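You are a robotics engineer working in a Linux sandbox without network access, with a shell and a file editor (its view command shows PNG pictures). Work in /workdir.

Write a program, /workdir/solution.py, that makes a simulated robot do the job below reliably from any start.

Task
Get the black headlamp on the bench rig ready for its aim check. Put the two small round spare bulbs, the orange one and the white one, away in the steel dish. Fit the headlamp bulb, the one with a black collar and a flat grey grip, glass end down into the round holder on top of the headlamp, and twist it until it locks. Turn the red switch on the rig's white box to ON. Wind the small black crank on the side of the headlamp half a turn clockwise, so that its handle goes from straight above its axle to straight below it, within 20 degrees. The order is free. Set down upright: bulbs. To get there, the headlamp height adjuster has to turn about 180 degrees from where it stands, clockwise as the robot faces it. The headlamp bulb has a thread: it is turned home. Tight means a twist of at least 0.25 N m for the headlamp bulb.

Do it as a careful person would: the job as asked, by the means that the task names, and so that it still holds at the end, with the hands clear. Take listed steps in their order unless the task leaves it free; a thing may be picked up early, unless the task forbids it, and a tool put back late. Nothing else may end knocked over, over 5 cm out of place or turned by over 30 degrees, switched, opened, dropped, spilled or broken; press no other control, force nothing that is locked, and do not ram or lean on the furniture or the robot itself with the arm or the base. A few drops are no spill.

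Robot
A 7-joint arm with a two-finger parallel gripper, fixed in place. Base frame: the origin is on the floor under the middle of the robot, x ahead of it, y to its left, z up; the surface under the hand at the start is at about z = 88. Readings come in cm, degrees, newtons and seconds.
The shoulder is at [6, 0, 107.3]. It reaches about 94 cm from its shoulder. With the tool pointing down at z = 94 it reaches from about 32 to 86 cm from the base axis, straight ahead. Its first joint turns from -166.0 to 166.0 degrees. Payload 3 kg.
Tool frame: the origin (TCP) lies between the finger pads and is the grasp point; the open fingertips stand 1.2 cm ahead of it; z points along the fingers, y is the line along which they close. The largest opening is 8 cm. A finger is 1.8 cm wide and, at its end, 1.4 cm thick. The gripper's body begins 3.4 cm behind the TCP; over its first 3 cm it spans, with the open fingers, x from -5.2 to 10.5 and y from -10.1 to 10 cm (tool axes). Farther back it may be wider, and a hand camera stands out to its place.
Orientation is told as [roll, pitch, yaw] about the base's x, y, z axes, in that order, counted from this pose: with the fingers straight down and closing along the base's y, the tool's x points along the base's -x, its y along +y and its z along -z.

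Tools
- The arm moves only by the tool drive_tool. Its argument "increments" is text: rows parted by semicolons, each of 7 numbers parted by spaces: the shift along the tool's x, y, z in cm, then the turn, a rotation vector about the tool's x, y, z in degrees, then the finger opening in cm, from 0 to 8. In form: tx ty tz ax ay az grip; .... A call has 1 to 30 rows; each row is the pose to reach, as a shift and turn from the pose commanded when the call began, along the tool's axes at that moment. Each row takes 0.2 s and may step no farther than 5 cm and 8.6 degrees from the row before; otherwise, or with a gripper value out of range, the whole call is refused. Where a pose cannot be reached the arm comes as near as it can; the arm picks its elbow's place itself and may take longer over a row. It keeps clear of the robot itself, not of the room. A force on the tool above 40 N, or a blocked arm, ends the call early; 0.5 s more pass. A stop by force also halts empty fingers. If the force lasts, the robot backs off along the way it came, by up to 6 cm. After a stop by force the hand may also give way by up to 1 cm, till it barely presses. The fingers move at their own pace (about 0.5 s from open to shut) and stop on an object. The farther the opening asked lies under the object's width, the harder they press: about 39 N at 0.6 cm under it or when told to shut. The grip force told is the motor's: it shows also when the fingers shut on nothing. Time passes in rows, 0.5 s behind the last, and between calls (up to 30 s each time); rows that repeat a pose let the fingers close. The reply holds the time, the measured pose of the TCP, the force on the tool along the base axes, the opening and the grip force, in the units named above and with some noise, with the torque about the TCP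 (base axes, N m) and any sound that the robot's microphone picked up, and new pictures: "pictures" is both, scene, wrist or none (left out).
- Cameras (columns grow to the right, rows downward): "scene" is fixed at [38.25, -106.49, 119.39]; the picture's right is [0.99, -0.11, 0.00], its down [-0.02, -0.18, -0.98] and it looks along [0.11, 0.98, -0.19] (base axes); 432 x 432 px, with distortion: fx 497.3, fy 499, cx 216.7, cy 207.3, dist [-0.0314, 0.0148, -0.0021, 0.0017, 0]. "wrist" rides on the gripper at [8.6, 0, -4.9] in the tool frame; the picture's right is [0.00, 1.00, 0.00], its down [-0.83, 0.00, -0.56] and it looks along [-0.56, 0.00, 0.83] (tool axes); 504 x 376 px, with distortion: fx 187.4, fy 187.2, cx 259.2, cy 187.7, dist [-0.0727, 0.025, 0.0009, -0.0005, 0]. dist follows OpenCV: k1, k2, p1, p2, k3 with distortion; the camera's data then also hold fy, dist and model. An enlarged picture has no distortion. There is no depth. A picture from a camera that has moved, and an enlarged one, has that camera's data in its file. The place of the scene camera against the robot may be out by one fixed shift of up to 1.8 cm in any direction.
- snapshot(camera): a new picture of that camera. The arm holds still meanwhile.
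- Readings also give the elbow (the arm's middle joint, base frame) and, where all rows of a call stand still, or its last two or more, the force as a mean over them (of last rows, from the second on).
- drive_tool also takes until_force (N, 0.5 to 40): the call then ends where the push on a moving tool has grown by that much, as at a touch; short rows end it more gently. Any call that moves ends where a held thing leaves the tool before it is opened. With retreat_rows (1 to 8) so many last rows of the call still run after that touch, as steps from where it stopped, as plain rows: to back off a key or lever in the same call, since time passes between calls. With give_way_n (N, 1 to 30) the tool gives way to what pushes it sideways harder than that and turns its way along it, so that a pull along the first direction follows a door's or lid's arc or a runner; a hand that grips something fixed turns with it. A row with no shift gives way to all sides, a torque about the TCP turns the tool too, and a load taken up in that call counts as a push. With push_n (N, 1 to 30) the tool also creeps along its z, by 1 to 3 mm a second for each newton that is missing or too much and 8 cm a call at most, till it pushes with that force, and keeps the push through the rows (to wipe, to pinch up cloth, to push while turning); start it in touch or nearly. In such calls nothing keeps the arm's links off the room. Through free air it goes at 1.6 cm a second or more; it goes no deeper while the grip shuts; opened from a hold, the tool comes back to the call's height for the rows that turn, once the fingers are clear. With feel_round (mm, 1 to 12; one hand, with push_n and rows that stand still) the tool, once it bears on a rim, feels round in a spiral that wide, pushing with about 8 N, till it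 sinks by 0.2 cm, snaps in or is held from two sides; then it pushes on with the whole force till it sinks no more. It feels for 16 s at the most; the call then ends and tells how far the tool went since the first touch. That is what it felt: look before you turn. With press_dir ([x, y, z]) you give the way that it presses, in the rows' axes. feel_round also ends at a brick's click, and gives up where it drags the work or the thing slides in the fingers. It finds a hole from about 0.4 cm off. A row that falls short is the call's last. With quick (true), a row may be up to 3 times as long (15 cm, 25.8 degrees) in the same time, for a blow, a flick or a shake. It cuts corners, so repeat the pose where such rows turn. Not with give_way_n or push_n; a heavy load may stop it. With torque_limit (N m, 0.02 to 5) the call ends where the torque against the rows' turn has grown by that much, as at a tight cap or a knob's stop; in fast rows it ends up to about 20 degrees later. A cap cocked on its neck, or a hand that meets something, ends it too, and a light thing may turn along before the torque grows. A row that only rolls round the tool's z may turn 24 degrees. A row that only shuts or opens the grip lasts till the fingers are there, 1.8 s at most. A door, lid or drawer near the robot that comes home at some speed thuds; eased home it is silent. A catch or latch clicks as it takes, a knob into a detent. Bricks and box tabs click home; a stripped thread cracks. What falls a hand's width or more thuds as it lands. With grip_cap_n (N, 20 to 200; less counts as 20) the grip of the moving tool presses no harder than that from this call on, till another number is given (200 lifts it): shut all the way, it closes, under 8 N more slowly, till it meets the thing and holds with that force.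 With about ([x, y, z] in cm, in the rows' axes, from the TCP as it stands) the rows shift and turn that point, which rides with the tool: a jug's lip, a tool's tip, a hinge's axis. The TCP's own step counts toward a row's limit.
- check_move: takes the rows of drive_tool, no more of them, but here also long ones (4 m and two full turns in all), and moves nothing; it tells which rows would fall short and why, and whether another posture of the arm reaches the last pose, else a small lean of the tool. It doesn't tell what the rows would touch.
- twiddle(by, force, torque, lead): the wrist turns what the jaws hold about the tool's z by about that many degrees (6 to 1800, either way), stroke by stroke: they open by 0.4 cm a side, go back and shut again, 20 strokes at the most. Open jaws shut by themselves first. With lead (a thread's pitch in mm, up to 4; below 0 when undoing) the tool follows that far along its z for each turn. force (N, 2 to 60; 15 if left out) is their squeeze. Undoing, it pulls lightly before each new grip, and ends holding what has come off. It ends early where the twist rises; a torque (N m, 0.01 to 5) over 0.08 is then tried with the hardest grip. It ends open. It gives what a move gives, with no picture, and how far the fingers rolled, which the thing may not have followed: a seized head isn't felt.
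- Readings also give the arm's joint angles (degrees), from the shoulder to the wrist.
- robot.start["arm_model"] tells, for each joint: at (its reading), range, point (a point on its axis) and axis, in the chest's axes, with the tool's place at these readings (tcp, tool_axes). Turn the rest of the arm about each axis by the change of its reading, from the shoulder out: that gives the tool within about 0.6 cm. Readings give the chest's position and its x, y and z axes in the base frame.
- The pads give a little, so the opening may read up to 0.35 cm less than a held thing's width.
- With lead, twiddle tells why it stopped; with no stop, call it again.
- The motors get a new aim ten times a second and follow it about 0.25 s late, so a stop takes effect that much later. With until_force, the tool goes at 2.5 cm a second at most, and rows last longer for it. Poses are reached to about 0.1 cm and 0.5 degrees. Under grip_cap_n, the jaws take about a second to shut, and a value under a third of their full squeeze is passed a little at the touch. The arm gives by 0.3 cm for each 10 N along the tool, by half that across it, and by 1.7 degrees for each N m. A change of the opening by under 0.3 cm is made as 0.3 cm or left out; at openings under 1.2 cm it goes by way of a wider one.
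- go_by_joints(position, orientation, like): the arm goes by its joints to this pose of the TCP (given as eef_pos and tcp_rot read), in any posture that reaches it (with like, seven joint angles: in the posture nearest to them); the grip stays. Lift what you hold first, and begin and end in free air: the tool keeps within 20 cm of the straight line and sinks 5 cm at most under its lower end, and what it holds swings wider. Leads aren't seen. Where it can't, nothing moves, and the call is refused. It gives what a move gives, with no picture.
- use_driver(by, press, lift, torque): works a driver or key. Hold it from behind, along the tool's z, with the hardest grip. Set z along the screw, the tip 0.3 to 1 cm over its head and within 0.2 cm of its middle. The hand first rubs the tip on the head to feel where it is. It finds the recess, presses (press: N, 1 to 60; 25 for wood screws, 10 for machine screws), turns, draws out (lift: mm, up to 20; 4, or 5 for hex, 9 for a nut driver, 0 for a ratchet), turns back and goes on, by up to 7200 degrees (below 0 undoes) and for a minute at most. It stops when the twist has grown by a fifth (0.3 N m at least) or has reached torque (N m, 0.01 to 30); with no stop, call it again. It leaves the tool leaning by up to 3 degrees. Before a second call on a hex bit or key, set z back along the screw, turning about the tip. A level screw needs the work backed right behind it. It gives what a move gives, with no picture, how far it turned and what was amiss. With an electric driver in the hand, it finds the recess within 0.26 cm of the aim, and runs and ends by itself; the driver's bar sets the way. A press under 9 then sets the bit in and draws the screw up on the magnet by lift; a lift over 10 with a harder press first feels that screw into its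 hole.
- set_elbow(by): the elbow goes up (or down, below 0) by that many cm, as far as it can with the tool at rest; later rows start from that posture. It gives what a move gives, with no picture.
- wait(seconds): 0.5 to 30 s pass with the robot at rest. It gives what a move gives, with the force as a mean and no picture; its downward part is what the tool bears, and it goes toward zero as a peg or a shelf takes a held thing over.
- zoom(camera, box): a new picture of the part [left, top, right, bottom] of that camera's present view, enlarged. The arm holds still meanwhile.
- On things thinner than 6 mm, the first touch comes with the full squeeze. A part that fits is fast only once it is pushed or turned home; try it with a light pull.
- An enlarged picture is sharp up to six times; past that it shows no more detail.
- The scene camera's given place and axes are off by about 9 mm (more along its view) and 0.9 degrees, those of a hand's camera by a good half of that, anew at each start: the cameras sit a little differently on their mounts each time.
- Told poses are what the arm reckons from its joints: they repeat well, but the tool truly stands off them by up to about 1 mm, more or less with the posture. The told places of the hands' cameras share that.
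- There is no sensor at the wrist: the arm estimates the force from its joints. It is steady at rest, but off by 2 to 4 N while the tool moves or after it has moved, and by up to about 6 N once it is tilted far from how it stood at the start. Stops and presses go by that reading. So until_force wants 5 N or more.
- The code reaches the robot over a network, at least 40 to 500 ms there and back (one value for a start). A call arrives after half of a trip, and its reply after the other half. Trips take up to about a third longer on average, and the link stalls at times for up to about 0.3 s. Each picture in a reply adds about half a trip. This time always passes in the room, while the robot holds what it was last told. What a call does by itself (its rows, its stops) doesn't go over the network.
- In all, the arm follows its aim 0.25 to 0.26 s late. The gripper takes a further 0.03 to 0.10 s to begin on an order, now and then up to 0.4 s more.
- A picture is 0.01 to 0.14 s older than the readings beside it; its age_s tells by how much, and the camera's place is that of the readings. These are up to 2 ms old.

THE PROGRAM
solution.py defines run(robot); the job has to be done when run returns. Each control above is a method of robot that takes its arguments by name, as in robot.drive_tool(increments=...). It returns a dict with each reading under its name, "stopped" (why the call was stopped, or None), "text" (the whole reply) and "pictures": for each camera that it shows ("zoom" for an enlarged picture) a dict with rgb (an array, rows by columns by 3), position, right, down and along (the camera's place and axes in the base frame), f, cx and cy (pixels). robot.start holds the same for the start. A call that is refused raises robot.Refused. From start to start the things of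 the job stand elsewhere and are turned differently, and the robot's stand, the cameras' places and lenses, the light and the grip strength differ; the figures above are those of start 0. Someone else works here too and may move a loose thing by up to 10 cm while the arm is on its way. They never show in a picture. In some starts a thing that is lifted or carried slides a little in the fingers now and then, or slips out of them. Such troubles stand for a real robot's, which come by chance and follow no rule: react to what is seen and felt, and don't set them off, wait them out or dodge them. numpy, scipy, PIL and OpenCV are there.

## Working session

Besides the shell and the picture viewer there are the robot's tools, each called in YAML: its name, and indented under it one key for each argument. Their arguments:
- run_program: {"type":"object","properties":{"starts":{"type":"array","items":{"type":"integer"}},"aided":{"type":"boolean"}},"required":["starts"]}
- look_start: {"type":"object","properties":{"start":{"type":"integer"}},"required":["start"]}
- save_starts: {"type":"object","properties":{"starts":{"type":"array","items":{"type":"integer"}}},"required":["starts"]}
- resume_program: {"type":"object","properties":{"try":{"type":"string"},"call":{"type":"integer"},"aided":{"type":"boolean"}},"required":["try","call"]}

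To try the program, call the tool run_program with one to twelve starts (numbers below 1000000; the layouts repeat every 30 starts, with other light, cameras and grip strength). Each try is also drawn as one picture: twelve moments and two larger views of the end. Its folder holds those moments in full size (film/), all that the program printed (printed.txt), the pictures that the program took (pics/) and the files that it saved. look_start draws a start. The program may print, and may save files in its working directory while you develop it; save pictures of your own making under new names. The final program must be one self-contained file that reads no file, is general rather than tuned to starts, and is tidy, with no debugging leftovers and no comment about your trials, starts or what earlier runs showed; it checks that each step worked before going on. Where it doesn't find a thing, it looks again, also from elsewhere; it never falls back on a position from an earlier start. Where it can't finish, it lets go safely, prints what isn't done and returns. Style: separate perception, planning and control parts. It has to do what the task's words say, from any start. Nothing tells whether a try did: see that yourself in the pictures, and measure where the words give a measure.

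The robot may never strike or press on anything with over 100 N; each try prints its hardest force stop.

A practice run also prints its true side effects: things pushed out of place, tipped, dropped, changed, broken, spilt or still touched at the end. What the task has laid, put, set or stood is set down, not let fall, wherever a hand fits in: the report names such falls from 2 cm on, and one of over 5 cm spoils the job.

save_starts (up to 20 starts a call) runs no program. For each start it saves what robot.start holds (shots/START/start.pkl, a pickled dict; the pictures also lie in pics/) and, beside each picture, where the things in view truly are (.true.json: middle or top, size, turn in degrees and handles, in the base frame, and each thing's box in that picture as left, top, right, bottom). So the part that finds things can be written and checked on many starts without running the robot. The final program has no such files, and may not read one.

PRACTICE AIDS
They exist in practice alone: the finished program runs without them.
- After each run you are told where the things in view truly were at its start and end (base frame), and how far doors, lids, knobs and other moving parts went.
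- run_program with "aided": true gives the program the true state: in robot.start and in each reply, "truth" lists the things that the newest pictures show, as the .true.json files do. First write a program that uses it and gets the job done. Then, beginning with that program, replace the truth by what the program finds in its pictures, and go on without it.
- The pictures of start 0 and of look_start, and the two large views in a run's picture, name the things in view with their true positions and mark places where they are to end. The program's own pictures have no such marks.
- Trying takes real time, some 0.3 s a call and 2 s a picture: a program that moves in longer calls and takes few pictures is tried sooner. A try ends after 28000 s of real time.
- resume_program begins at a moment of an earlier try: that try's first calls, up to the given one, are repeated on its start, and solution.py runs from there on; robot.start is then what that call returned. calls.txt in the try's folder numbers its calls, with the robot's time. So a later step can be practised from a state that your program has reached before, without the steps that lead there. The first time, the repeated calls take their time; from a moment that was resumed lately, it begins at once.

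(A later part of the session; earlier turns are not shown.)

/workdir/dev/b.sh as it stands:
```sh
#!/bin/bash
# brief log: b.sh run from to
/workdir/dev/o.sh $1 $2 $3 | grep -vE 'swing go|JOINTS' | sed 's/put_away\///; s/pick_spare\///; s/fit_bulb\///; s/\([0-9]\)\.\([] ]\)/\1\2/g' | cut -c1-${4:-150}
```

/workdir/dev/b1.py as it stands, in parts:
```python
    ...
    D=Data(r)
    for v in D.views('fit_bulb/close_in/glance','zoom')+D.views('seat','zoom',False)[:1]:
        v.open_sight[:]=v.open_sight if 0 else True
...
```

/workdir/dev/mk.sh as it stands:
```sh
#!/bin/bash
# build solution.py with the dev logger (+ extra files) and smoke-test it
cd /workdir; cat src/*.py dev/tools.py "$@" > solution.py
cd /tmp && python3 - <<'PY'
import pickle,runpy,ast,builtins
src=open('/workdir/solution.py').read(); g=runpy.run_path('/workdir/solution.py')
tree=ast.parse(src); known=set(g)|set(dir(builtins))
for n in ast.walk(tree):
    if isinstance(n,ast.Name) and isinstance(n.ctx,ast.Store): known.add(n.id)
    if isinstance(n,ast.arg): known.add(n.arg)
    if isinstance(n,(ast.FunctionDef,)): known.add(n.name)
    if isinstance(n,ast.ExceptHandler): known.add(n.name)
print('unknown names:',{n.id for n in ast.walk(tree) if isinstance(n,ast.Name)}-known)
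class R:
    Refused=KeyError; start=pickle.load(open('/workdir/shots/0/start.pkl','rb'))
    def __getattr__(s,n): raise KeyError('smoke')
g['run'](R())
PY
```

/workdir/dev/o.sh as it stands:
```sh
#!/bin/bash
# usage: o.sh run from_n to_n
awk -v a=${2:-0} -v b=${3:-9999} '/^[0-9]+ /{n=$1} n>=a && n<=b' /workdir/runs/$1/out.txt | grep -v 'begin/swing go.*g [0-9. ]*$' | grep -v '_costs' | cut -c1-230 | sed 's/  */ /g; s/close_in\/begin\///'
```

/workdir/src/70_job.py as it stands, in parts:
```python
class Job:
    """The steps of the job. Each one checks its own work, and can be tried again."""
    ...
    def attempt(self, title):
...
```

run_program:
  starts: [210,211,212,213,214,215,216,217,218,219]

```text
start 210: the program ran to its end; ended at 301 s after 183 calls; force stops 0; side effects: none; picture: runs/034_start210/film.png
truly, at the start (base frame, cm): indicator bulb middle [35.2, 2.7, 89.2], turned 111.0 degrees; steel parts dish middle [48.9, -34.2, 90.1], turned -159.0 degrees; brake light bulb middle [64.3, -1.9, 89.2], turned 85.0 degrees; headlamp bulb holder middle [82.0, -15.0, 106.4], turned 90.0 degrees; headlamp rig switch middle [66.7, -49.0, 96.0], turned to 0.0 degrees (shut 0.0, open 90.0); headlamp height adjuster middle [65.6, -16.0, 101.3], turned to -0.0 degrees (shut 0.0, open 360.0)
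truly, at the end (base frame, cm): indicator bulb middle [47.6, -31.5, 90.6], turned -61.0 degrees; steel parts dish middle [48.9, -34.2, 90.1], turned -159.0 degrees; brake light bulb middle [50.5, -37.0, 90.6], turned 118.0 degrees; headlamp bulb holder middle [82.0, -15.0, 106.4], turned 90.0 degrees; headlamp rig switch middle [66.7, -49.0, 96.0], turned to 90.0 degrees (shut 0.0, open 90.0); headlamp height adjuster middle [65.6, -16.0, 96.7], turned to 180.0 degrees (shut 0.0, open 360.0); headlamp bulb middle [82.0, -15.0, 108.4], turned 136.0 degrees; headlamp reflector middle [79.3, -24.4, 99.0], turned to 0.2 degrees (shut 0.0, open 360.0)
truly, parts that move: headlamp rig switch turns from 0 (shut) to 90 (open) degrees: 0 at the start, 0 to 90 on the way, 90 at the end; headlamp height adjuster turns from 0 (shut) to 360 (open) degrees: -0 at the start, -0 to 180 on the way, 180 at the end; headlamp reflector turns from 0 (shut) to 360 (open) degrees: -0 at the start, -0 to 0.2 on the way, 0.2 at the end; battery load tester load 10 s button slides from 0 (shut) to 6 (open) mm: -0 at the start, -0 to -0 on the way, -0 at the end; alternator load dial turns from 0 (shut) to 120 (open) degrees: 0 at the start, 0 to 0 on the way, 0 at the end; belt tension knob turns from 0 (shut) to 90 (open) degrees: -0 at the start, -0 to -0 on the way, -0 at the end; alternator rig switch turns from 0 (shut) to 90 (open) degrees: 0 at the start, 0 to 0 on the way, 0 at the end; rig alternator pulley turns from 0 (shut) to 360 (open) degrees: 0 at the start, 0 to 0 on the way, 0 at the end
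The headlamp is ready for its aim check.

start 211: the program ran to its end; ended at 394 s after 213 calls; force stops 0; side effects: none; picture: runs/034_start211/film.png
truly, at the start (base frame, cm): indicator bulb middle [40.9, 39.0, 89.2], turned -50.0 degrees; steel parts dish middle [45.1, 22.5, 90.1], turned 0.0 degrees; brake light bulb middle [32.8, 59.4, 89.2], turned 20.0 degrees; headlamp bulb holder middle [50.9, 58.0, 106.4], turned 135.0 degrees; headlamp rig switch middle [64.1, 23.1, 96.0], turned to 0.0 degrees (shut 0.0, open 90.0); headlamp height adjuster middle [40.0, 45.7, 101.3], turned to -0.0 degrees (shut 0.0, open 360.0)
truly, at the end (base frame, cm): indicator bulb middle [48.0, 22.6, 90.6], turned -137.0 degrees; steel parts dish middle [45.1, 22.5, 90.1], turned 0.0 degrees; brake light bulb middle [44.1, 23.6, 90.6], turned 77.0 degrees; headlamp bulb holder middle [50.9, 58.0, 106.4], turned 135.0 degrees; headlamp rig switch middle [64.1, 23.1, 96.0], turned to 90.0 degrees (shut 0.0, open 90.0); headlamp height adjuster middle [40.0, 45.7, 96.7], turned to 179.8 degrees (shut 0.0, open 360.0); headlamp bulb middle [50.9, 58.0, 108.4], turned -175.0 degrees; headlamp reflector middle [55.6, 49.4, 99.0], turned to 0.2 degrees (shut 0.0, open 360.0)
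truly, parts that move: headlamp rig switch turns from 0 (shut) to 90 (open) degrees: 0 at the start, 0 to 90 on the way, 90 at the end; headlamp height adjuster turns from 0 (shut) to 360 (open) degrees: -0 at the start, -0 to 179.8 on the way, 179.8 at the end; headlamp reflector turns from 0 (shut) to 360 (open) degrees: -0 at the start, -0 to 0.2 on the way, 0.2 at the end; battery load tester load 10 s button slides from 0 (shut) to 6 (open) mm: -0 at the start, -0 to -0 on the way, -0 at the end; pulley drawer slides from 0 (shut) to 400 (open) mm: 0 at the start, 0 to 0 on the way, 0 at the end; alternator load dial turns from 0 (shut) to 120 (open) degrees: 0 at the start, 0 to 0 on the way, 0 at the end; belt tension knob turns from 0 (shut) to 90 (open) degrees: -0 at the start, -0 to -0 on the way, -0 at the end; alternator rig switch turns from 0 (shut) to 90 (open) degrees: 0 at the start, 0 to 0 on the way, 0 at the end
The headlamp is ready for its aim check.

start 212: the program ran to its end; ended at 310 s after 183 calls; force stops 1, the hardest at 64 N; side effects: none; picture: runs/034_start212/film.png
truly, at the start (base frame, cm): indicator bulb middle [35.1, 29.5, 89.2], turned -45.0 degrees; steel parts dish middle [53.6, 14.4, 90.1], turned 167.0 degrees; brake light bulb middle [15.6, 45.7, 89.2], turned 135.0 degrees; headlamp bulb holder middle [61.5, 54.4, 106.4], turned 135.0 degrees; headlamp rig switch middle [74.7, 19.6, 96.0], turned to 0.0 degrees (shut 0.0, open 90.0); headlamp height adjuster middle [50.6, 42.1, 101.3], turned to -0.0 degrees (shut 0.0, open 360.0); headlamp bulb middle [42.4, 28.3, 91.1], turned -45.0 degrees
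truly, at the end (base frame, cm): indicator bulb middle [56.3, 16.0, 90.6], turned -151.0 degrees; steel parts dish middle [53.6, 14.4, 90.1], turned 167.0 degrees; brake light bulb middle [50.7, 12.9, 90.6], turned 30.0 degrees; headlamp bulb holder middle [61.5, 54.4, 106.4], turned 135.0 degrees; headlamp rig switch middle [74.7, 19.6, 96.0], turned to 90.0 degrees (shut 0.0, open 90.0); headlamp height adjuster middle [50.6, 42.1, 96.7], turned to 180.1 degrees (shut 0.0, open 360.0); headlamp bulb middle [61.5, 54.4, 108.4], turned -175.0 degrees; headlamp reflector middle [66.2, 45.9, 99.0], turned to 0.2 degrees (shut 0.0, open 360.0)
truly, parts that move: headlamp rig switch turns from 0 (shut) to 90 (open) degrees: 0 at the start, 0 to 90 on the way, 90 at the end; headlamp height adjuster turns from 0 (shut) to 360 (open) degrees: -0 at the start, -0.7 to 180.1 on the way, 180.1 at the end; headlamp reflector turns from 0 (shut) to 360 (open) degrees: -0 at the start, -0 to 0.2 on the way, 0.2 at the end; battery load tester load 10 s button slides from 0 (shut) to 6 (open) mm: -0 at the start, -0 to -0 on the way, -0 at the end; pulley drawer slides from 0 (shut) to 400 (open) mm: 0 at the start, 0 to 0 on the way, 0 at the end; alternator load dial turns from 0 (shut) to 120 (open) degrees: 0 at the start, 0 to 0 on the way, 0 at the end; belt tension knob turns from 0 (shut) to 90 (open) degrees: -0 at the start, -0 to -0 on the way, -0 at the end; alternator rig switch turns from 0 (shut) to 90 (open) degrees: 0 at the start, 0 to 0 on the way, 0 at the end
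The headlamp is ready for its aim check.

start 213: the program ran to its end; ended at 302 s after 185 calls; force stops 0; side effects: none; picture: runs/034_start213/film.png
truly, at the start (base frame, cm): indicator bulb middle [18.2, 47.7, 89.2], turned 60.0 degrees; steel parts dish middle [53.2, 16.8, 90.1], turned 47.0 degrees; brake light bulb middle [32.0, 42.1, 89.2], turned 90.0 degrees; headlamp bulb holder middle [65.1, 50.9, 106.4], turned 135.0 degrees; headlamp rig switch middle [78.3, 16.0, 96.0], turned to 0.0 degrees (shut 0.0, open 90.0); headlamp height adjuster middle [54.2, 38.6, 101.3], turned to -0.0 degrees (shut 0.0, open 360.0)
truly, at the end (base frame, cm): indicator bulb middle [50.0, 17.0, 90.6], turned -1.0 degrees; steel parts dish middle [53.2, 16.8, 90.1], turned 47.0 degrees; brake light bulb middle [56.4, 16.8, 90.6], turned 180.0 degrees; headlamp bulb holder middle [65.1, 50.9, 106.4], turned 135.0 degrees; headlamp rig switch middle [78.3, 16.1, 96.0], turned to 90.0 degrees (shut 0.0, open 90.0); headlamp height adjuster middle [54.1, 38.6, 96.7], turned to 181.4 degrees (shut 0.0, open 360.0); headlamp bulb middle [65.1, 50.9, 108.4], turned -175.0 degrees; headlamp reflector middle [69.8, 42.3, 99.0], turned to 0.2 degrees (shut 0.0, open 360.0)
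truly, parts that move: headlamp rig switch turns from 0 (shut) to 90 (open) degrees: 0 at the start, 0 to 90 on the way, 90 at the end; headlamp height adjuster turns from 0 (shut) to 360 (open) degrees: -0 at the start, -0.8 to 181.4 on the way, 181.4 at the end; belt tension knob turns from 0 (shut) to 90 (open) degrees: -0 at the start, -0 to -0 on the way, -0 at the end; alternator load dial turns from 0 (shut) to 120 (open) degrees: 0 at the start, 0 to 0 on the way, 0 at the end; headlamp reflector turns from 0 (shut) to 360 (open) degrees: -0 at the start, -0 to 0.2 on the way, 0.2 at the end; battery load tester load 10 s button slides from 0 (shut) to 6 (open) mm: -0 at the start, -0 to -0 on the way, -0 at the end; alternator rig switch turns from 0 (shut) to 90 (open) degrees: 0 at the start, 0 to 0 on the way, 0 at the end; rig alternator pulley turns from 0 (shut) to 360 (open) degrees: 0 at the start, 0 to 0 on the way, 0 at the end
The headlamp is ready for its aim check.

start 214: the program ran to its end; ended at 355 s after 190 calls; force stops 0; side effects: none; picture: runs/034_start214/film.png
truly, at the start (base frame, cm): indicator bulb middle [40.9, -17.1, 89.2], turned 132.0 degrees; steel parts dish middle [41.6, -35.3, 90.1], turned -179.0 degrees; brake light bulb middle [41.0, 24.9, 89.2], turned 30.0 degrees; headlamp bulb holder middle [82.0, -5.0, 106.4], turned 90.0 degrees; headlamp rig switch middle [66.7, -39.0, 96.0], turned to 0.0 degrees (shut 0.0, open 90.0); headlamp height adjuster middle [65.6, -6.0, 101.3], turned to -0.0 degrees (shut 0.0, open 360.0)
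truly, at the end (base frame, cm): indicator bulb middle [39.9, -32.5, 90.6], turned -61.0 degrees; steel parts dish middle [41.6, -35.3, 90.1], turned -179.0 degrees; brake light bulb middle [44.1, -36.8, 90.6], turned 149.0 degrees; headlamp bulb holder middle [82.0, -5.0, 106.4], turned 90.0 degrees; headlamp rig switch middle [66.7, -39.0, 96.0], turned to 90.0 degrees (shut 0.0, open 90.0); headlamp height adjuster middle [65.6, -6.0, 96.7], turned to 179.9 degrees (shut 0.0, open 360.0); headlamp bulb middle [82.0, -5.0, 108.4], turned 139.0 degrees; headlamp reflector middle [79.3, -14.4, 99.0], turned to 0.2 degrees (shut 0.0, open 360.0)
truly, parts that move: headlamp rig switch turns from 0 (shut) to 90 (open) degrees: 0 at the start, 0 to 90 on the way, 90 at the end; headlamp height adjuster turns from 0 (shut) to 360 (open) degrees: -0 at the start, -0 to 179.9 on the way, 179.9 at the end; headlamp reflector turns from 0 (shut) to 360 (open) degrees: -0 at the start, -0 to 0.2 on the way, 0.2 at the end; battery load tester load 10 s button slides from 0 (shut) to 6 (open) mm: -0 at the start, -0 to -0 on the way, -0 at the end; alternator load dial turns from 0 (shut) to 120 (open) degrees: 0 at the start, 0 to 0 on the way, 0 at the end; belt tension knob turns from 0 (shut) to 90 (open) degrees: -0 at the start, -0 to -0 on the way, -0 at the end; alternator rig switch turns from 0 (shut) to 90 (open) degrees: 0 at the start, 0 to 0 on the way, 0 at the end; rig alternator pulley turns from 0 (shut) to 360 (open) degrees: 0 at the start, 0 to 0 on the way, 0 at the end
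The headlamp is ready for its aim check.

start 215: the program ran to its end; ended at 450 s after 213 calls; force stops 0; side effects: none; picture: runs/034_start215/film.png
truly, at the start (base frame, cm): indicator bulb middle [31.8, 69.3, 89.2], turned -168.0 degrees; steel parts dish middle [32.7, 17.7, 90.1], turned 88.0 degrees; brake light bulb middle [53.6, 66.5, 89.2], turned 101.0 degrees; headlamp bulb holder middle [72.0, 50.0, 106.4], turned 90.0 degrees; headlamp rig switch middle [56.7, 16.0, 96.0], turned to 0.0 degrees (shut 0.0, open 90.0); headlamp height adjuster middle [55.6, 49.0, 101.3], turned to -0.0 degrees (shut 0.0, open 360.0); headlamp bulb middle [40.0, 45.0, 91.1], turned -90.0 degrees
truly, at the end (base frame, cm): indicator bulb middle [35.4, 19.3, 90.6], turned -152.0 degrees; steel parts dish middle [32.7, 17.7, 90.1], turned 88.0 degrees; brake light bulb middle [29.6, 18.0, 90.6], turned -2.0 degrees; headlamp bulb holder middle [72.0, 50.0, 106.4], turned 90.0 degrees; headlamp rig switch middle [56.7, 16.0, 96.0], turned to 90.0 degrees (shut 0.0, open 90.0); headlamp height adjuster middle [55.6, 49.1, 96.7], turned to 182.1 degrees (shut 0.0, open 360.0); headlamp bulb middle [72.0, 50.0, 108.4], turned 161.0 degrees; headlamp reflector middle [69.3, 40.6, 99.0], turned to 0.2 degrees (shut 0.0, open 360.0)
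truly, parts that move: headlamp rig switch turns from 0 (shut) to 90 (open) degrees: 0 at the start, 0 to 90 on the way, 90 at the end; headlamp height adjuster turns from 0 (shut) to 360 (open) degrees: -0 at the start, -1 to 182.1 on the way, 182.1 at the end; battery load tester load 10 s button slides from 0 (shut) to 6 (open) mm: -0 at the start, -0 to -0 on the way, -0 at the end; headlamp reflector turns from 0 (shut) to 360 (open) degrees: -0 at the start, -0 to 0.2 on the way, 0.2 at the end; alternator load dial turns from 0 (shut) to 120 (open) degrees: 0 at the start, 0 to 0 on the way, 0 at the end; pulley drawer slides from 0 (shut) to 400 (open) mm: 0 at the start, 0 to 0 on the way, 0 at the end; belt tension knob turns from 0 (shut) to 90 (open) degrees: -0 at the start, -0 to -0 on the way, -0 at the end; alternator rig switch turns from 0 (shut) to 90 (open) degrees: 0 at the start, 0 to 0 on the way, 0 at the end
The headlamp is ready for its aim check.

start 216: the program ran to its end; ended at 303 s after 186 calls; force stops 0; side effects: none; picture: runs/034_start216/film.png
truly, at the start (base frame, cm): indicator bulb middle [43.7, -13.5, 89.2], turned -70.0 degrees; steel parts dish middle [57.0, -28.2, 90.1], turned 164.0 degrees; brake light bulb middle [50.8, 13.0, 89.2], turned 90.0 degrees; headlamp bulb holder middle [82.0, -5.0, 106.4], turned 90.0 degrees; headlamp rig switch middle [66.7, -39.0, 96.0], turned to 0.0 degrees (shut 0.0, open 90.0); headlamp height adjuster middle [65.6, -6.0, 101.3], turned to -0.0 degrees (shut 0.0, open 360.0); headlamp bulb middle [50.0, -10.0, 91.1], turned -90.0 degrees; headlamp reflector middle [79.3, -14.4, 99.0], turned to -0.0 degrees (shut 0.0, open 360.0)
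truly, at the end (base frame, cm): indicator bulb middle [54.3, -26.5, 90.6], turned -30.0 degrees; steel parts dish middle [57.0, -28.2, 90.1], turned 164.0 degrees; brake light bulb middle [59.7, -29.7, 90.6], turned 148.0 degrees; headlamp bulb holder middle [82.0, -5.0, 106.4], turned 90.0 degrees; headlamp rig switch middle [66.7, -39.0, 96.0], turned to 90.0 degrees (shut 0.0, open 90.0); headlamp height adjuster middle [65.6, -6.0, 96.7], turned to 180.4 degrees (shut 0.0, open 360.0); headlamp bulb middle [82.0, -5.0, 108.4], turned 140.0 degrees; headlamp reflector middle [79.3, -14.4, 99.0], turned to 0.2 degrees (shut 0.0, open 360.0)
truly, parts that move: headlamp rig switch turns from 0 (shut) to 90 (open) degrees: 0 at the start, 0 to 90 on the way, 90 at the end; headlamp height adjuster turns from 0 (shut) to 360 (open) degrees: -0 at the start, -0.4 to 180.4 on the way, 180.4 at the end; headlamp reflector turns from 0 (shut) to 360 (open) degrees: -0 at the start, -0 to 0.2 on the way, 0.2 at the end; battery load tester load 10 s button slides from 0 (shut) to 6 (open) mm: -0 at the start, -0 to -0 on the way, -0 at the end; alternator load dial turns from 0 (shut) to 120 (open) degrees: 0 at the start, 0 to 0 on the way, 0 at the end; belt tension knob turns from 0 (shut) to 90 (open) degrees: -0 at the start, -0 to -0 on the way, -0 at the end; alternator rig switch turns from 0 (shut) to 90 (open) degrees: 0 at the start, 0 to 0 on the way, 0 at the end; rig alternator pulley turns from 0 (shut) to 360 (open) degrees: 0 at the start, 0 to 0 on the way, 0 at the end
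The headlamp is ready for its aim check.

start 217: the program ran to its end; ended at 320 s after 191 calls; force stops 0; side effects: none; picture: runs/034_start217/film.png
truly, at the start (base frame, cm): indicator bulb middle [27.4, 31.0, 89.2], turned 95.0 degrees; steel parts dish middle [64.6, 5.0, 90.1], turned -106.0 degrees; brake light bulb middle [49.9, 60.4, 89.2], turned -135.0 degrees; headlamp bulb holder middle [68.6, 54.4, 106.4], turned 135.0 degrees; headlamp rig switch middle [81.8, 19.6, 96.0], turned to 0.0 degrees (shut 0.0, open 90.0); headlamp height adjuster middle [57.7, 42.1, 101.3], turned to -0.0 degrees (shut 0.0, open 360.0); belt tension knob middle [30.2, 64.1, 106.0], turned to -0.0 degrees (shut 0.0, open 90.0); alternator load dial middle [36.9, 57.4, 97.0], turned to 0.0 degrees (shut 0.0, open 120.0); alternator rig switch middle [30.2, 64.1, 97.0], turned to 0.0 degrees (shut 0.0, open 90.0); headlamp bulb middle [49.5, 28.3, 91.1], turned -45.0 degrees
truly, at the end (base frame, cm): indicator bulb middle [67.4, 3.4, 90.6], turned 150.0 degrees; steel parts dish middle [64.6, 5.0, 90.1], turned -106.0 degrees; brake light bulb middle [49.9, 60.4, 89.2], turned -135.0 degrees; headlamp bulb holder middle [68.6, 54.4, 106.4], turned 135.0 degrees; headlamp rig switch middle [81.8, 19.6, 96.0], turned to 90.0 degrees (shut 0.0, open 90.0); headlamp height adjuster middle [57.7, 42.2, 96.7], turned to 181.6 degrees (shut 0.0, open 360.0); headlamp bulb middle [68.6, 54.4, 108.4], turned 179.0 degrees; headlamp reflector middle [73.3, 45.9, 99.0], turned to 0.2 degrees (shut 0.0, open 360.0)
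truly, parts that move: headlamp rig switch turns from 0 (shut) to 90 (open) degrees: 0 at the start, 0 to 90 on the way, 90 at the end; headlamp height adjuster turns from 0 (shut) to 360 (open) degrees: -0 at the start, -2.2 to 181.6 on the way, 181.6 at the end; belt tension knob turns from 0 (shut) to 90 (open) degrees: -0 at the start, -0 to -0 on the way, -0 at the end; alternator load dial turns from 0 (shut) to 120 (open) degrees: 0 at the start, 0 to 0 on the way, 0 at the end; alternator rig switch turns from 0 (shut) to 90 (open) degrees: 0 at the start, 0 to 0 on the way, 0 at the end; headlamp reflector turns from 0 (shut) to 360 (open) degrees: -0 at the start, -0 to 0.2 on the way, 0.2 at the end; battery load tester load 10 s button slides from 0 (shut) to 6 (open) mm: -0 at the start, -0 to -0 on the way, -0 at the end; pulley drawer slides from 0 (shut) to 400 (open) mm: 0 at the start, 0 to 0 on the way, 0 at the end
Trying to put the white bulb away: the hand has no room to draw the white bulb out.
Trying to put the white bulb away: the hand has no room to draw the white bulb out.
Trying to put the white bulb away: the hand has no room to draw the white bulb out.
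Trying to put the white bulb away: the hand has no room to draw the white bulb out.
Trying to put the white bulb away: the hand has no room to draw the white bulb out.
Trying to put the white bulb away: the hand has no room to draw the white bulb out.
Trying to put the white bulb away: the hand has no room to draw the white bulb out.
Trying to put the white bulb away: the hand has no room to draw the white bulb out.
Trying to put the white bulb away: the hand has no room to draw the white bulb out.
Not done: put the white bulb away.

start 218: the program ran to its end; ended at 358 s after 191 calls; force stops 0; side effects: none; picture: runs/034_start218/film.png
truly, at the start (base frame, cm): indicator bulb middle [16.8, 37.0, 89.2], turned -60.0 degrees; steel parts dish middle [53.5, 22.3, 90.1], turned 49.0 degrees; brake light bulb middle [30.4, 53.3, 89.2], turned 25.0 degrees; headlamp bulb holder middle [58.0, 58.0, 106.4], turned 135.0 degrees; headlamp rig switch middle [71.2, 23.1, 96.0], turned to 0.0 degrees (shut 0.0, open 90.0); headlamp height adjuster middle [47.1, 45.7, 101.3], turned to -0.0 degrees (shut 0.0, open 360.0)
truly, at the end (base frame, cm): indicator bulb middle [56.4, 22.3, 90.6], turned 179.0 degrees; steel parts dish middle [53.5, 22.3, 90.1], turned 49.0 degrees; brake light bulb middle [51.7, 23.2, 90.6], turned 108.0 degrees; headlamp bulb holder middle [58.0, 58.0, 106.4], turned 135.0 degrees; headlamp rig switch middle [71.2, 23.1, 96.0], turned to 90.0 degrees (shut 0.0, open 90.0); headlamp height adjuster middle [47.1, 45.7, 96.7], turned to 181.2 degrees (shut 0.0, open 360.0); headlamp bulb middle [58.0, 58.0, 108.4], turned -176.0 degrees; headlamp reflector middle [62.7, 49.4, 99.0], turned to 0.2 degrees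 (shut 0.0, open 360.0)
truly, parts that move: headlamp rig switch turns from 0 (shut) to 90 (open) degrees: 0 at the start, 0 to 90 on the way, 90 at the end; headlamp height adjuster turns from 0 (shut) to 360 (open) degrees: -0 at the start, -0.6 to 181.2 on the way, 181.2 at the end; headlamp reflector turns from 0 (shut) to 360 (open) degrees: -0 at the start, -0 to 0.2 on the way, 0.2 at the end; battery load tester load 10 s button slides from 0 (shut) to 6 (open) mm: -0 at the start, -0 to -0 on the way, -0 at the end; pulley drawer slides from 0 (shut) to 400 (open) mm: 0 at the start, 0 to 0 on the way, 0 at the end; alternator load dial turns from 0 (shut) to 120 (open) degrees: 0 at the start, 0 to 0 on the way, 0 at the end; belt tension knob turns from 0 (shut) to 90 (open) degrees: -0 at the start, -0 to -0 on the way, -0 at the end; alternator rig switch turns from 0 (shut) to 90 (open) degrees: 0 at the start, 0 to 0 on the way, 0 at the end
The headlamp is ready for its aim check.

start 219: the program ran to its end; ended at 308 s after 193 calls; force stops 0; side effects: none; picture: runs/034_start219/film.png
truly, at the start (base frame, cm): indicator bulb middle [16.3, 40.9, 89.2], turned 5.0 degrees; steel parts dish middle [63.0, 17.9, 90.1], turned -66.0 degrees; brake light bulb middle [29.2, 50.1, 89.2], turned -169.0 degrees; headlamp bulb holder middle [65.1, 50.9, 106.4], turned 135.0 degrees; headlamp rig switch middle [78.3, 16.0, 96.0], turned to 0.0 degrees (shut 0.0, open 90.0); headlamp height adjuster middle [54.2, 38.6, 101.3], turned to -0.0 degrees (shut 0.0, open 360.0)
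truly, at the end (base frame, cm): indicator bulb middle [65.5, 19.4, 90.6], turned -151.0 degrees; steel parts dish middle [63.0, 17.9, 90.1], turned -66.0 degrees; brake light bulb middle [60.3, 16.4, 90.6], turned 30.0 degrees; headlamp bulb holder middle [65.1, 50.9, 106.4], turned 135.0 degrees; headlamp rig switch middle [78.3, 16.1, 96.0], turned to 90.0 degrees (shut 0.0, open 90.0); headlamp height adjuster middle [54.1, 38.6, 96.7], turned to 181.6 degrees (shut 0.0, open 360.0); headlamp bulb middle [65.1, 50.9, 108.4], turned -176.0 degrees; headlamp reflector middle [69.8, 42.3, 99.0], turned to 0.2 degrees (shut 0.0, open 360.0)
truly, parts that move: headlamp rig switch turns from 0 (shut) to 90 (open) degrees: 0 at the start, 0 to 90 on the way, 90 at the end; headlamp height adjuster turns from 0 (shut) to 360 (open) degrees: -0 at the start, -0 to 181.6 on the way, 181.6 at the end; belt tension knob turns from 0 (shut) to 90 (open) degrees: -0 at the start, -0 to -0 on the way, -0 at the end; alternator load dial turns from 0 (shut) to 120 (open) degrees: 0 at the start, 0 to 0 on the way, 0 at the end; headlamp reflector turns from 0 (shut) to 360 (open) degrees: -0 at the start, -0 to 0.2 on the way, 0.2 at the end; alternator rig switch turns from 0 (shut) to 90 (open) degrees: 0 at the start, 0 to 0 on the way, 0 at the end; rig alternator pulley turns from 0 (shut) to 360 (open) degrees: 0 at the start, 0 to 0 on the way, 0 at the end; pulley drawer slides from 0 (shut) to 400 (open) mm: 0 at the start, 0 to 0 on the way, 0 at the end
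The headlamp is ready for its aim check.
```

```bash
cd /workdir && awk '{printf "%s:%s%s ", $1,$2,substr($4,1,2); if (NF>4) {for(i=5;i<=NF;i++) printf "%s ",$i}}' runs/034_start212/calls.txt | fold -w 200; cat runs/034_start212/printed.txt
```

```text
1:1.8dr 2:1.9sn 3:4.7dr 4:4.8sn 5:7.5dr 6:7.6sn 7:9.3go 8:9.4sn 9:11.3go 10:13.1go 11:13.2sn 12:14.9go 13:15.1sn 14:17.3go 15:19.4go 16:19.5sn 17:21.2go 18:22.7go 19:22.8sn 20:24.8go 21:26.7go 22:26.8
sn 23:28.4go 24:28.6sn 25:30.4go 26:32.1go 27:32.3sn 28:36.0go 29:37.2go 30:37.4zo 31:39.8go 32:41.4go 33:41.6zo 34:43.4go 35:44.9go 36:46.0go 37:46.2zo 38:69.3go 39:70.8go 40:70.9zo 41:72.3dr 42:76.0
dr 43:77.3dr 44:79.5dr 45:80.8go 46:82.5go 47:84.1go 48:85.6go 49:85.8zo 50:87.9dr 51:92.7dr 52:93.7dr 53:96.4dr 54:98.1dr 55:99.7dr 56:101.4dr 57:103.2dr 58:104.3dr 59:105.3dr 60:106.4dr 61:107.4dr 6
2:108.5dr 63:109.5dr 64:110.6dr 65:112.7dr 66:114.2dr 67:117.3go 68:119.0go 69:120.6go 70:122.3go 71:123.7go 72:123.9zo 73:125.1dr 74:129.2dr 75:131.0dr 76:132.9dr 77:135.2go 78:137.0go 79:138.1go 80:
138.2zo 81:138.6sn 82:139.2zo 83:143.5dr 84:144.5dr 85:145.8dr 86:147.2dr 87:148.4go 88:148.6zo 89:149.0zo 90:152.5go 91:154.0go 92:155.6go 93:157.4go 94:157.6zo 95:159.1dr 96:163.1dr 97:164.8dr 98:16
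6.6dr 99:169.5go 100:171.0go 101:172.3go 102:173.5go 103:173.7zo 104:174.0sn 105:178.6dr 106:180.4dr 107:181.6dr 108:183.1dr 109:184.3go 110:184.5zo 111:184.8zo 112:186.4go 113:187.8go 114:187.9zo 115
:191.4go 116:193.2go 117:195.0go 118:196.8go 119:197.9dr 120:200.5dr 121:202.8dr 122:203.8dr 123:210.1dr 124:211.8dr 125:213.6dr 126:216.3go 127:217.8go 128:219.2go 129:220.6go 130:221.9go 131:223.3go
 132:223.4zo 133:225.0go 134:226.5go 135:228.1go 136:228.3zo 137:230.6go 138:232.0go 139:233.3dr 140:236.3dr 141:238.4dr 142:239.4dr 143:245.1dr 144:246.8dr 145:248.6dr 146:251.3go 147:253.2go 148:254
.3go 149:255.4dr 150:258.4dr 151:260.5dr 152:261.5dr 153:267.3dr 154:268.6dr 155:270.4dr 156:272.8go 157:274.4go 158:276.1go 159:277.2go 160:278.3dr 161:281.3dr 162:283.4dr 163:284.4dr 164:290.1dr 165
:291.8dr 166:293.6dr 167:295.1go 168:296.5go 169:298.5go 170:298.7zo 171:301.1go 172:302.8go 173:303.0zo 174:303.3sn 175:303.9zo 176:304.2zo 177:305.9go 178:306.1zo 179:306.4sn 180:307.0zo 181:307.3zo
 182:308.9go 183:310.3go The headlamp is ready for its aim check.
```

```bash
cd /workdir && cat dev/only.py; cat > dev/onlybulb.py <<'EOF'

_init=Job.__init__
def _only(s,scout):
    _init(s,scout); s.steps={k:v for k,v in s.steps.items() if 'fit' in k}
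Job.__init__=_only
def _carry(s): return [t for t in s.steps if not s.attempt(t)]
Job.carry_out=_carry
EOF
dev/mk.sh dev/onlybulb.py; for r in runs/032_start*; do echo $r; grep -h 'seat_bulb' $r/out.txt | sed 's/fit_bulb\///; s/  */ /g' | cut -c1-170; done
```

```text
def _only(r,s,*a): s.steps={k:v for k,v in s.steps.items() if 'white' in k}; s.ROUNDS=1; s.TRIES=3
hook(Job,'__init__',_only)
def _co(s): return [t for t in s.steps if not s.attempt(t)]
Job.carry_out=_co
unknown names: set()
Nothing is done: drive_tool was refused ('smoke').
runs/032_start120
50 83s seat_bulb/settle dr [ 0.02 -0. 113.48] az47 l20 F [-0. -1. 0.] T [-0.02 0.03 0.25] g 1.2 42.9
51 84s seat_bulb/settle dr [ 0.02 0.01 113.47] az47 l20 F [-1. -1. 0.] T [ 0. -0.02 0.22] g 1.2 43.3
52 85s seat_bulb/settle dr [ -0.1 0.02 113.65] az47 l20 F [-0. -1. -0.] T [0.12 0.05 0.14] g 1.2 42.9
53 90s seat_bulb dr [ -0.11 -0.04 110.82] az47 l20 F [-1. -0. 0.] T [0.14 0.15 0.21] g 1.2 43.0 stopped in row 21: the force on the tool changed by as much as was asked; 
54 91s seat_bulb/check_hold/set_fingers dr [ -0.11 -0.04 110.82] az47 l20 F [ 0. -0. -0.] T [0.16 0.12 0.21] g 1.2 43.2
55 92s seat_bulb dr [ -0.1 -0.04 110.82] az47 l20 F [-13. -0. 1.] T [ 0.24 -0.18 0.16] g 1.2 43.1 stopped in row 4: the force on the tool changed by as much as was asked;
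runs/032_start121
53 96s seat_bulb/settle dr [ 0.03 -0.02 113.61] az50 l20 F [ 1. 2. -2.] T [-0.47 0.25 0. ] g 1.2 30.3
54 97s seat_bulb/settle dr [ 0.04 -0.06 113.47] az50 l20 F [ 1. 2. -2.] T [-0.45 0.25 0.09] g 1.2 30.0
55 98s seat_bulb/settle dr [ -0.06 0.07 113.56] az50 l20 F [ 1. 1. -2.] T [-0.26 0.34 0.09] g 1.2 30.4
56 103s seat_bulb dr [ 0.04 -0.11 110.83] az50 l20 F [ 1. 0. -0.] T [-0.29 0.42 0.11] g 1.2 30.2 stopped in row 22: the force on the tool changed by as much as was asked;
57 104s seat_bulb/check_hold/set_fingers dr [ 0.04 -0.11 110.83] az50 l20 F [ 4. -1. -1.] T [-0.14 0.49 0.16] g 1.2 30.0
58 109s seat_bulb dr [ 0.04 -0.11 110.83] az50 l20 F [ 3. -3. -1.] T [-0.09 0.43 0.1 ] g 1.2 29.9
runs/032_start125
54 106s seat_bulb/settle dr [ -0.05 0.08 113.66] az71 l49 F [-1. -3. -1.] T [ 0.45 0. -0.15] g 1.19 32.2
55 108s seat_bulb/settle dr [ 0.02 0.02 113.53] az71 l48 F [-1. -3. 0.] T [ 0.26 0.01 -0.23] g 1.19 32.2
56 109s seat_bulb/settle dr [ -0.02 0.03 113.67] az71 l48 F [-0. -2. 0.] T [ 0.27 0.2 -0.16] g 1.19 31.8
57 114s seat_bulb dr [ -0.04 0.02 110.91] az70 l48 F [-1. -2. -2.] T [ 0.64 0.01 -0.26] g 1.19 32.1 stopped in row 25: the force on the tool changed by as much as was ask
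58 116s seat_bulb/check_hold/set_fingers dr [ -0.04 0.02 110.91] az71 l48 F [-1. -3. -2.] T [ 0.59 0.02 -0.2 ] g 1.19 32.5
59 121s seat_bulb dr [ -0.04 0.02 110.91] az71 l48 F [-6. -5. -2.] T [ 0.66 0.1 -0.2 ] g 1.19 32.0
runs/032_start127
52 104s seat_bulb/settle dr [ 0.02 -0.02 113.45] az44 l37 F [-2. 1. 0.] T [-0.02 -0.19 -0.17] g 1.2 36.2
53 105s seat_bulb/settle dr [ -0.07 -0.12 113.65] az44 l37 F [-2. 1. -1.] T [-0.06 -0.16 -0.28] g 1.2 36.1
54 110s seat_bulb dr [ -0.05 -0.14 110.85] az44 l37 F [-1. 1. -0.] T [-0.07 -0.18 -0.26] g 1.2 36.2 stopped in row 21: the force on the tool changed by as much as was ask
55 111s seat_bulb/check_hold/set_fingers dr [ -0.05 -0.14 110.85] az44 l37 F [-1. 1. -0.] T [-0.06 -0.17 -0.25] g 1.2 36.0
56 114s seat_bulb dr [ -0.05 -0.14 110.85] az43 l37 F [4. 0. 0.] T [-0.06 -0.03 -0.26] g 1.2 36.6 stopped in row 11: the force on the tool changed by as much as was asked
runs/032_start137
49 96s seat_bulb/settle dr [ 0.05 0.04 113.6 ] az53 l35 F [-2. 1. 0.] T [-0.05 -0.2 0.27] g 1.19 39.7
50 98s seat_bulb/settle dr [ 0.01 0.03 113.54] az53 l35 F [-1. -0. 1.] T [-0.03 -0.14 0.36] g 1.19 40.2
51 102s seat_bulb dr [ 0.04 -0.04 110.95] az53 l35 F [ 1. -1. 5.] T [-0.16 0.12 0.34] g 1.19 40.2 stopped in row 19: the force on the tool changed by as much as was asked
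52 104s seat_bulb/check_hold/set_fingers dr [ 0.03 -0.04 110.95] az53 l35 F [ 3. -2. 5.] T [-0.13 0.13 0.37] g 1.19 40.5
53 106s seat_bulb dr [ 0.03 -0.04 110.95] az53 l35 F [10. -0. 5.] T [-0.16 -0.07 0.37] g 1.19 40.0 stopped in row 11: the force on the tool changed by as much as was aske
runs/032_start145
53 96s seat_bulb/settle dr [ -0.09 -0.03 113.5 ] az47 l20 F [-1. -0. 0.] T [ 0.09 -0.07 -0.01] g 1.22 42.9
54 97s seat_bulb/settle dr [ -0.05 -0.07 113.48] az47 l20 F [-1. 0. -0.] T [-0.01 -0.06 -0.05] g 1.22 42.4
55 101s seat_bulb dr [ -0.12 -0.08 110.86] az47 l20 F [-1. 0. 1.] T [ 0.04 -0.11 -0.05] g 1.22 43.3 stopped in row 20: the force on the tool changed by as much as was ask
56 102s seat_bulb/check_hold/set_fingers dr [ -0.12 -0.08 110.86] az47 l20 F [-6. 1. 0.] T [ 0.05 -0.13 -0.08] g 1.22 43.0
57 104s seat_bulb dr [ -0.12 -0.08 110.86] az47 l20 F [-8. 0. -1.] T [ 0.16 -0.3 0.06] g 1.22 42.9 stopped in row 4: the force on the tool changed by as much as was asked
runs/032_start62
52 90s seat_bulb/settle dr [ -0.01 -0.04 113.65] az50 l19 F [-1. 1. -0.] T [ 0.2 -0.14 -0.13] g 1.21 27.7
53 91s seat_bulb/settle dr [ -0.01 0.03 113.62] az50 l20 F [-1. 1. 0.] T [ 0.12 -0.22 -0.02] g 1.21 27.9
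54 92s seat_bulb/settle dr [ -0.01 -0. 113.63] az50 l19 F [-1. 1. 1.] T [ 0.06 -0.09 -0.14] g 1.21 27.9
55 97s seat_bulb dr [ -0.06 -0. 110.88] az50 l19 F [-1. 1. 1.] T [ 0.13 -0.07 0.1 ] g 1.21 28.1 stopped in row 24: the force on the tool changed by as much as was asked; 
56 98s seat_bulb/check_hold/set_fingers dr [ -0.06 -0. 110.88] az50 l19 F [-0. 0. 0.] T [ 0.09 -0.16 0.08] g 1.21 28.3
57 100s seat_bulb dr [ -0.06 -0. 110.88] az50 l19 F [-7. -0. 0.] T [ 0.21 -0.21 0.01] g 1.21 27.8 stopped in row 5: the force on the tool changed by as much as was asked;
runs/032_start69
51 82s seat_bulb/settle dr [ 0. -0.07 113.55] az47 l20 F [-1. 0. -0.] T [ 0.05 -0.02 -0.22] g 1.2 39.6
52 87s seat_bulb dr [ -0.02 -0.01 110.87] az47 l20 F [-1. -1. -0.] T [ 0.06 -0.3 0.04] g 1.2 40.3 stopped in row 20: the force on the tool changed by as much as was asked
53 88s seat_bulb/check_hold/set_fingers dr [ -0.02 -0.01 110.87] az47 l20 F [-1. -1. -0.] T [ 0.09 -0.27 0.05] g 1.2 40.0
54 89s seat_bulb dr [ -0.02 -0.01 110.87] az47 l20 F [-6. -0. -1.] T [ 0.09 -0.34 0.04] g 1.2 40.0 stopped in row 5: the force on the tool changed by as much as was asked
runs/032_start73
118 203s seat_bulb/settle dr [ 0.01 0.04 113.46] az50 l20 F [ 1. -1. -1.] T [ 0.21 -0.01 0. ] g 1.2 27.8
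119 208s seat_bulb dr [ 0.03 -0.05 110.83] az50 l20 F [-1. -2. -1.] T [ 0.28 -0.34 -0.08] g 1.2 28.5 stopped in row 23: the force on the tool changed by as much as was as
120 209s seat_bulb/check_hold/set_fingers dr [ 0.03 -0.05 110.83] az50 l20 F [-1. -4. -1.] T [ 0.32 -0.29 -0.05] g 1.2 28.0
121 214s seat_bulb dr [ 0.03 -0.06 110.83] az50 l20 F [ 0. -5. -1.] T [ 0.39 -0.15 -0.07] g 1.2 28.3
runs/032_start81
49 91s seat_bulb/settle dr [ 0.06 0.02 113.48] az50 l19 F [-0. -0. 1.] T [-0.01 0.06 0.12] g 1.2 43.5
50 92s seat_bulb/settle dr [ 0.06 0.12 113.35] az50 l19 F [-0. -0. 1.] T [ 0.05 -0.01 0.11] g 1.2 44.2
51 97s seat_bulb dr [ 0.07 -0.01 110.85] az50 l19 F [ 1. -2. 2.] T [-0.16 -0.02 0. ] g 1.2 44.5 stopped in row 22: the force on the tool changed by as much as was asked; 
52 98s seat_bulb/check_hold/set_fingers dr [ 0.07 -0.01 110.85] az50 l19 F [ 0. -2. 2.] T [-0.13 0.06 0.02] g 1.2 44.0
53 103s seat_bulb dr [ 0.07 -0.01 110.85] az50 l19 F [-6. -5. 3.] T [-0.07 0.03 0. ] g 1.2 44.4
```

run_program:
  starts: [212]
  aided: true

```text
start 212: the program ran to its end; ended at 249 s after 181 calls; force stops 0; side effects: headlamp bulb tipped; picture: runs/035_start212/film.png
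truly, at the start (base frame, cm): indicator bulb middle [35.1, 29.5, 89.2], turned -45.0 degrees; steel parts dish middle [53.6, 14.4, 90.1], turned 167.0 degrees; brake light bulb middle [15.6, 45.7, 89.2], turned 135.0 degrees; headlamp bulb holder middle [61.5, 54.4, 106.4], turned 135.0 degrees; headlamp rig switch middle [74.7, 19.6, 96.0], turned to 0.0 degrees (shut 0.0, open 90.0); headlamp height adjuster middle [50.6, 42.1, 101.3], turned to -0.0 degrees (shut 0.0, open 360.0); headlamp bulb middle [42.4, 28.3, 91.1], turned -45.0 degrees
truly, at the end (base frame, cm): indicator bulb middle [34.9, 29.0, 89.2], turned -44.0 degrees; steel parts dish middle [53.6, 14.4, 90.1], turned 167.0 degrees; brake light bulb middle [15.6, 45.7, 89.2], turned 135.0 degrees; headlamp bulb holder middle [61.5, 54.4, 106.4], turned 135.0 degrees; headlamp rig switch middle [74.7, 19.6, 96.0], turned to 0.0 degrees (shut 0.0, open 90.0); headlamp height adjuster middle [50.6, 42.1, 101.3], turned to -0.0 degrees (shut 0.0, open 360.0); headlamp bulb middle [39.5, 36.0, 90.0], turned 47.0 degrees; headlamp reflector middle [66.2, 45.9, 99.0], turned to -0.0 degrees (shut 0.0, open 360.0); pulley drawer middle [51.7, 23.5, 68.7], slid to 0.0 (shut 0.0, open 40.0); bulb drawer middle [15.0, 60.2, 68.7], slid to 0.0 (shut 0.0, open 40.0)
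truly, parts that move: headlamp rig switch turns from 0 (shut) to 90 (open) degrees: 0 at the start, 0 to 0 on the way, 0 at the end; headlamp height adjuster turns from 0 (shut) to 360 (open) degrees: -0 at the start, -0 to -0 on the way, -0 at the end; headlamp reflector turns from 0 (shut) to 360 (open) degrees: -0 at the start, -0 to -0 on the way, -0 at the end; battery load tester load 10 s button slides from 0 (shut) to 6 (open) mm: -0 at the start, -0 to -0 on the way, -0 at the end; pulley drawer slides from 0 (shut) to 400 (open) mm: 0 at the start, 0 to 0 on the way, 0 at the end; alternator load dial turns from 0 (shut) to 120 (open) degrees: 0 at the start, 0 to 0 on the way, 0 at the end; belt tension knob turns from 0 (shut) to 90 (open) degrees: -0 at the start, -0 to -0 on the way, -0 at the end; alternator rig switch turns from 0 (shut) to 90 (open) degrees: 0 at the start, 0 to 0 on the way, 0 at the end
Trying to fit the headlamp bulb: the headlamp bulb slipped out of the fingers.
Trying to fit the headlamp bulb: the fallen bulb is not where it seemed to be.
Trying to fit the headlamp bulb: the fallen bulb is not where it seemed to be.
Not done: fit the headlamp bulb.
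tilts {'o': 0, 'w': 0, 'd': 0, 'h': 90}
```

```bash
cd /workdir && dev/b.sh 035_start212 38 130 170 | head -90
```

```text
 NOTE headlamp bulb [-31.97 -5.21 88 ] 89 err [ 0.02 -0.17 0 ] -1 tilt 0 q ['h0.59']
41 74s _carry/take/reach/set_fingers dr [-31.94 -5.25 100.45] az89 l20 F [ 2 -2 0] T [ 0.18 -0.01 0.15] g 4.0 0.0
42 77s _carry/take/reach dr [-31.94 -5.17 93.5 ] az89 l20 F [ 1 -0 1] T [ 0.02 -0.05 0.28] g 4.0 0.1
43 79s _carry/take/set_fingers dr [-31.94 -5.18 93.49] az89 l20 F [ 1 -0 1] T [ 0.03 -0.06 0.27] g 1.18 35.4
44 80s _carry/take/back_out dr [-32 -5.21 99.53] az89 l20 F [ 1 -1 -2] T [ 0.04 0.07 -0.02] g 0.0 26.8 stopped in row 7: the held thing left the tool; the commanded pose 
45 82s _carry/take/check_hold/set_fingers dr [-32.01 -5.21 99.54] az89 l20 F [ 1 -1 -1] T [ 0.01 0.01 -0.01] g 0.0 27.2
PRINT Trying to fit the headlamp bulb: the headlamp bulb slipped out of the fingers.
 NOTE headlamp bulb [-28.6 2.27 89.97] 92 FALLEN err [-0.07 -0.16 -0.03] pitch 0 tilt 90 q ['f0.51']
 plan ['close_in', 'begin'] c1.1 cl1.0
 NOTE fallen bulb None None q []
 NOTE fallen bulb [-28.62 2.31 89.97] 91 FALLEN err [-0.11 -0.14 -0.03] pitch -3 tilt 90 q ['f0.49']
 plan ['close_in', 'begin'] c1.1 cl1.1
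 NOTE fallen bulb None None q []
 NOTE fallen bulb [-28.6 2.35 89.95] 88 FALLEN err [-0.13 -0.1 -0.05] pitch -6 tilt 90 q ['f0.50']
 plan ['close_in', 'begin'] c3.1 cl0.7
 NOTE fallen bulb None None q []
 NOTE fallen bulb [-28.58 2.36 89.96] 88 FALLEN err [-0.12 -0.08 -0.04] pitch -6 tilt 90 q ['f0.50']
 plan ['close_in', 'begin'] c3.2 cl0.7
 NOTE fallen bulb None None q []
 NOTE fallen bulb [-28.61 2.37 89.96] 88 FALLEN err [-0.15 -0.09 -0.04] pitch -6 tilt 90 q ['f0.49']
 plan ['close_in', 'begin'] c2.9 cl0.7
 NOTE fallen bulb None None q []
PRINT Trying to fit the headlamp bulb: the fallen bulb is not where it seemed to be.
 NOTE headlamp bulb [-28.58 2.37 89.96] 88 FALLEN err [-0.13 -0.07 -0.04] pitch -6 tilt 90 q ['f0.50']
 plan ['close_in', 'begin'] c2.8 cl0.7
 NOTE fallen bulb None None q []
 NOTE fallen bulb [-28.58 2.38 89.96] 88 FALLEN err [-0.14 -0.06 -0.04] pitch -6 tilt 90 q ['f0.50']
 plan ['close_in', 'begin'] c3.1 cl0.7
```

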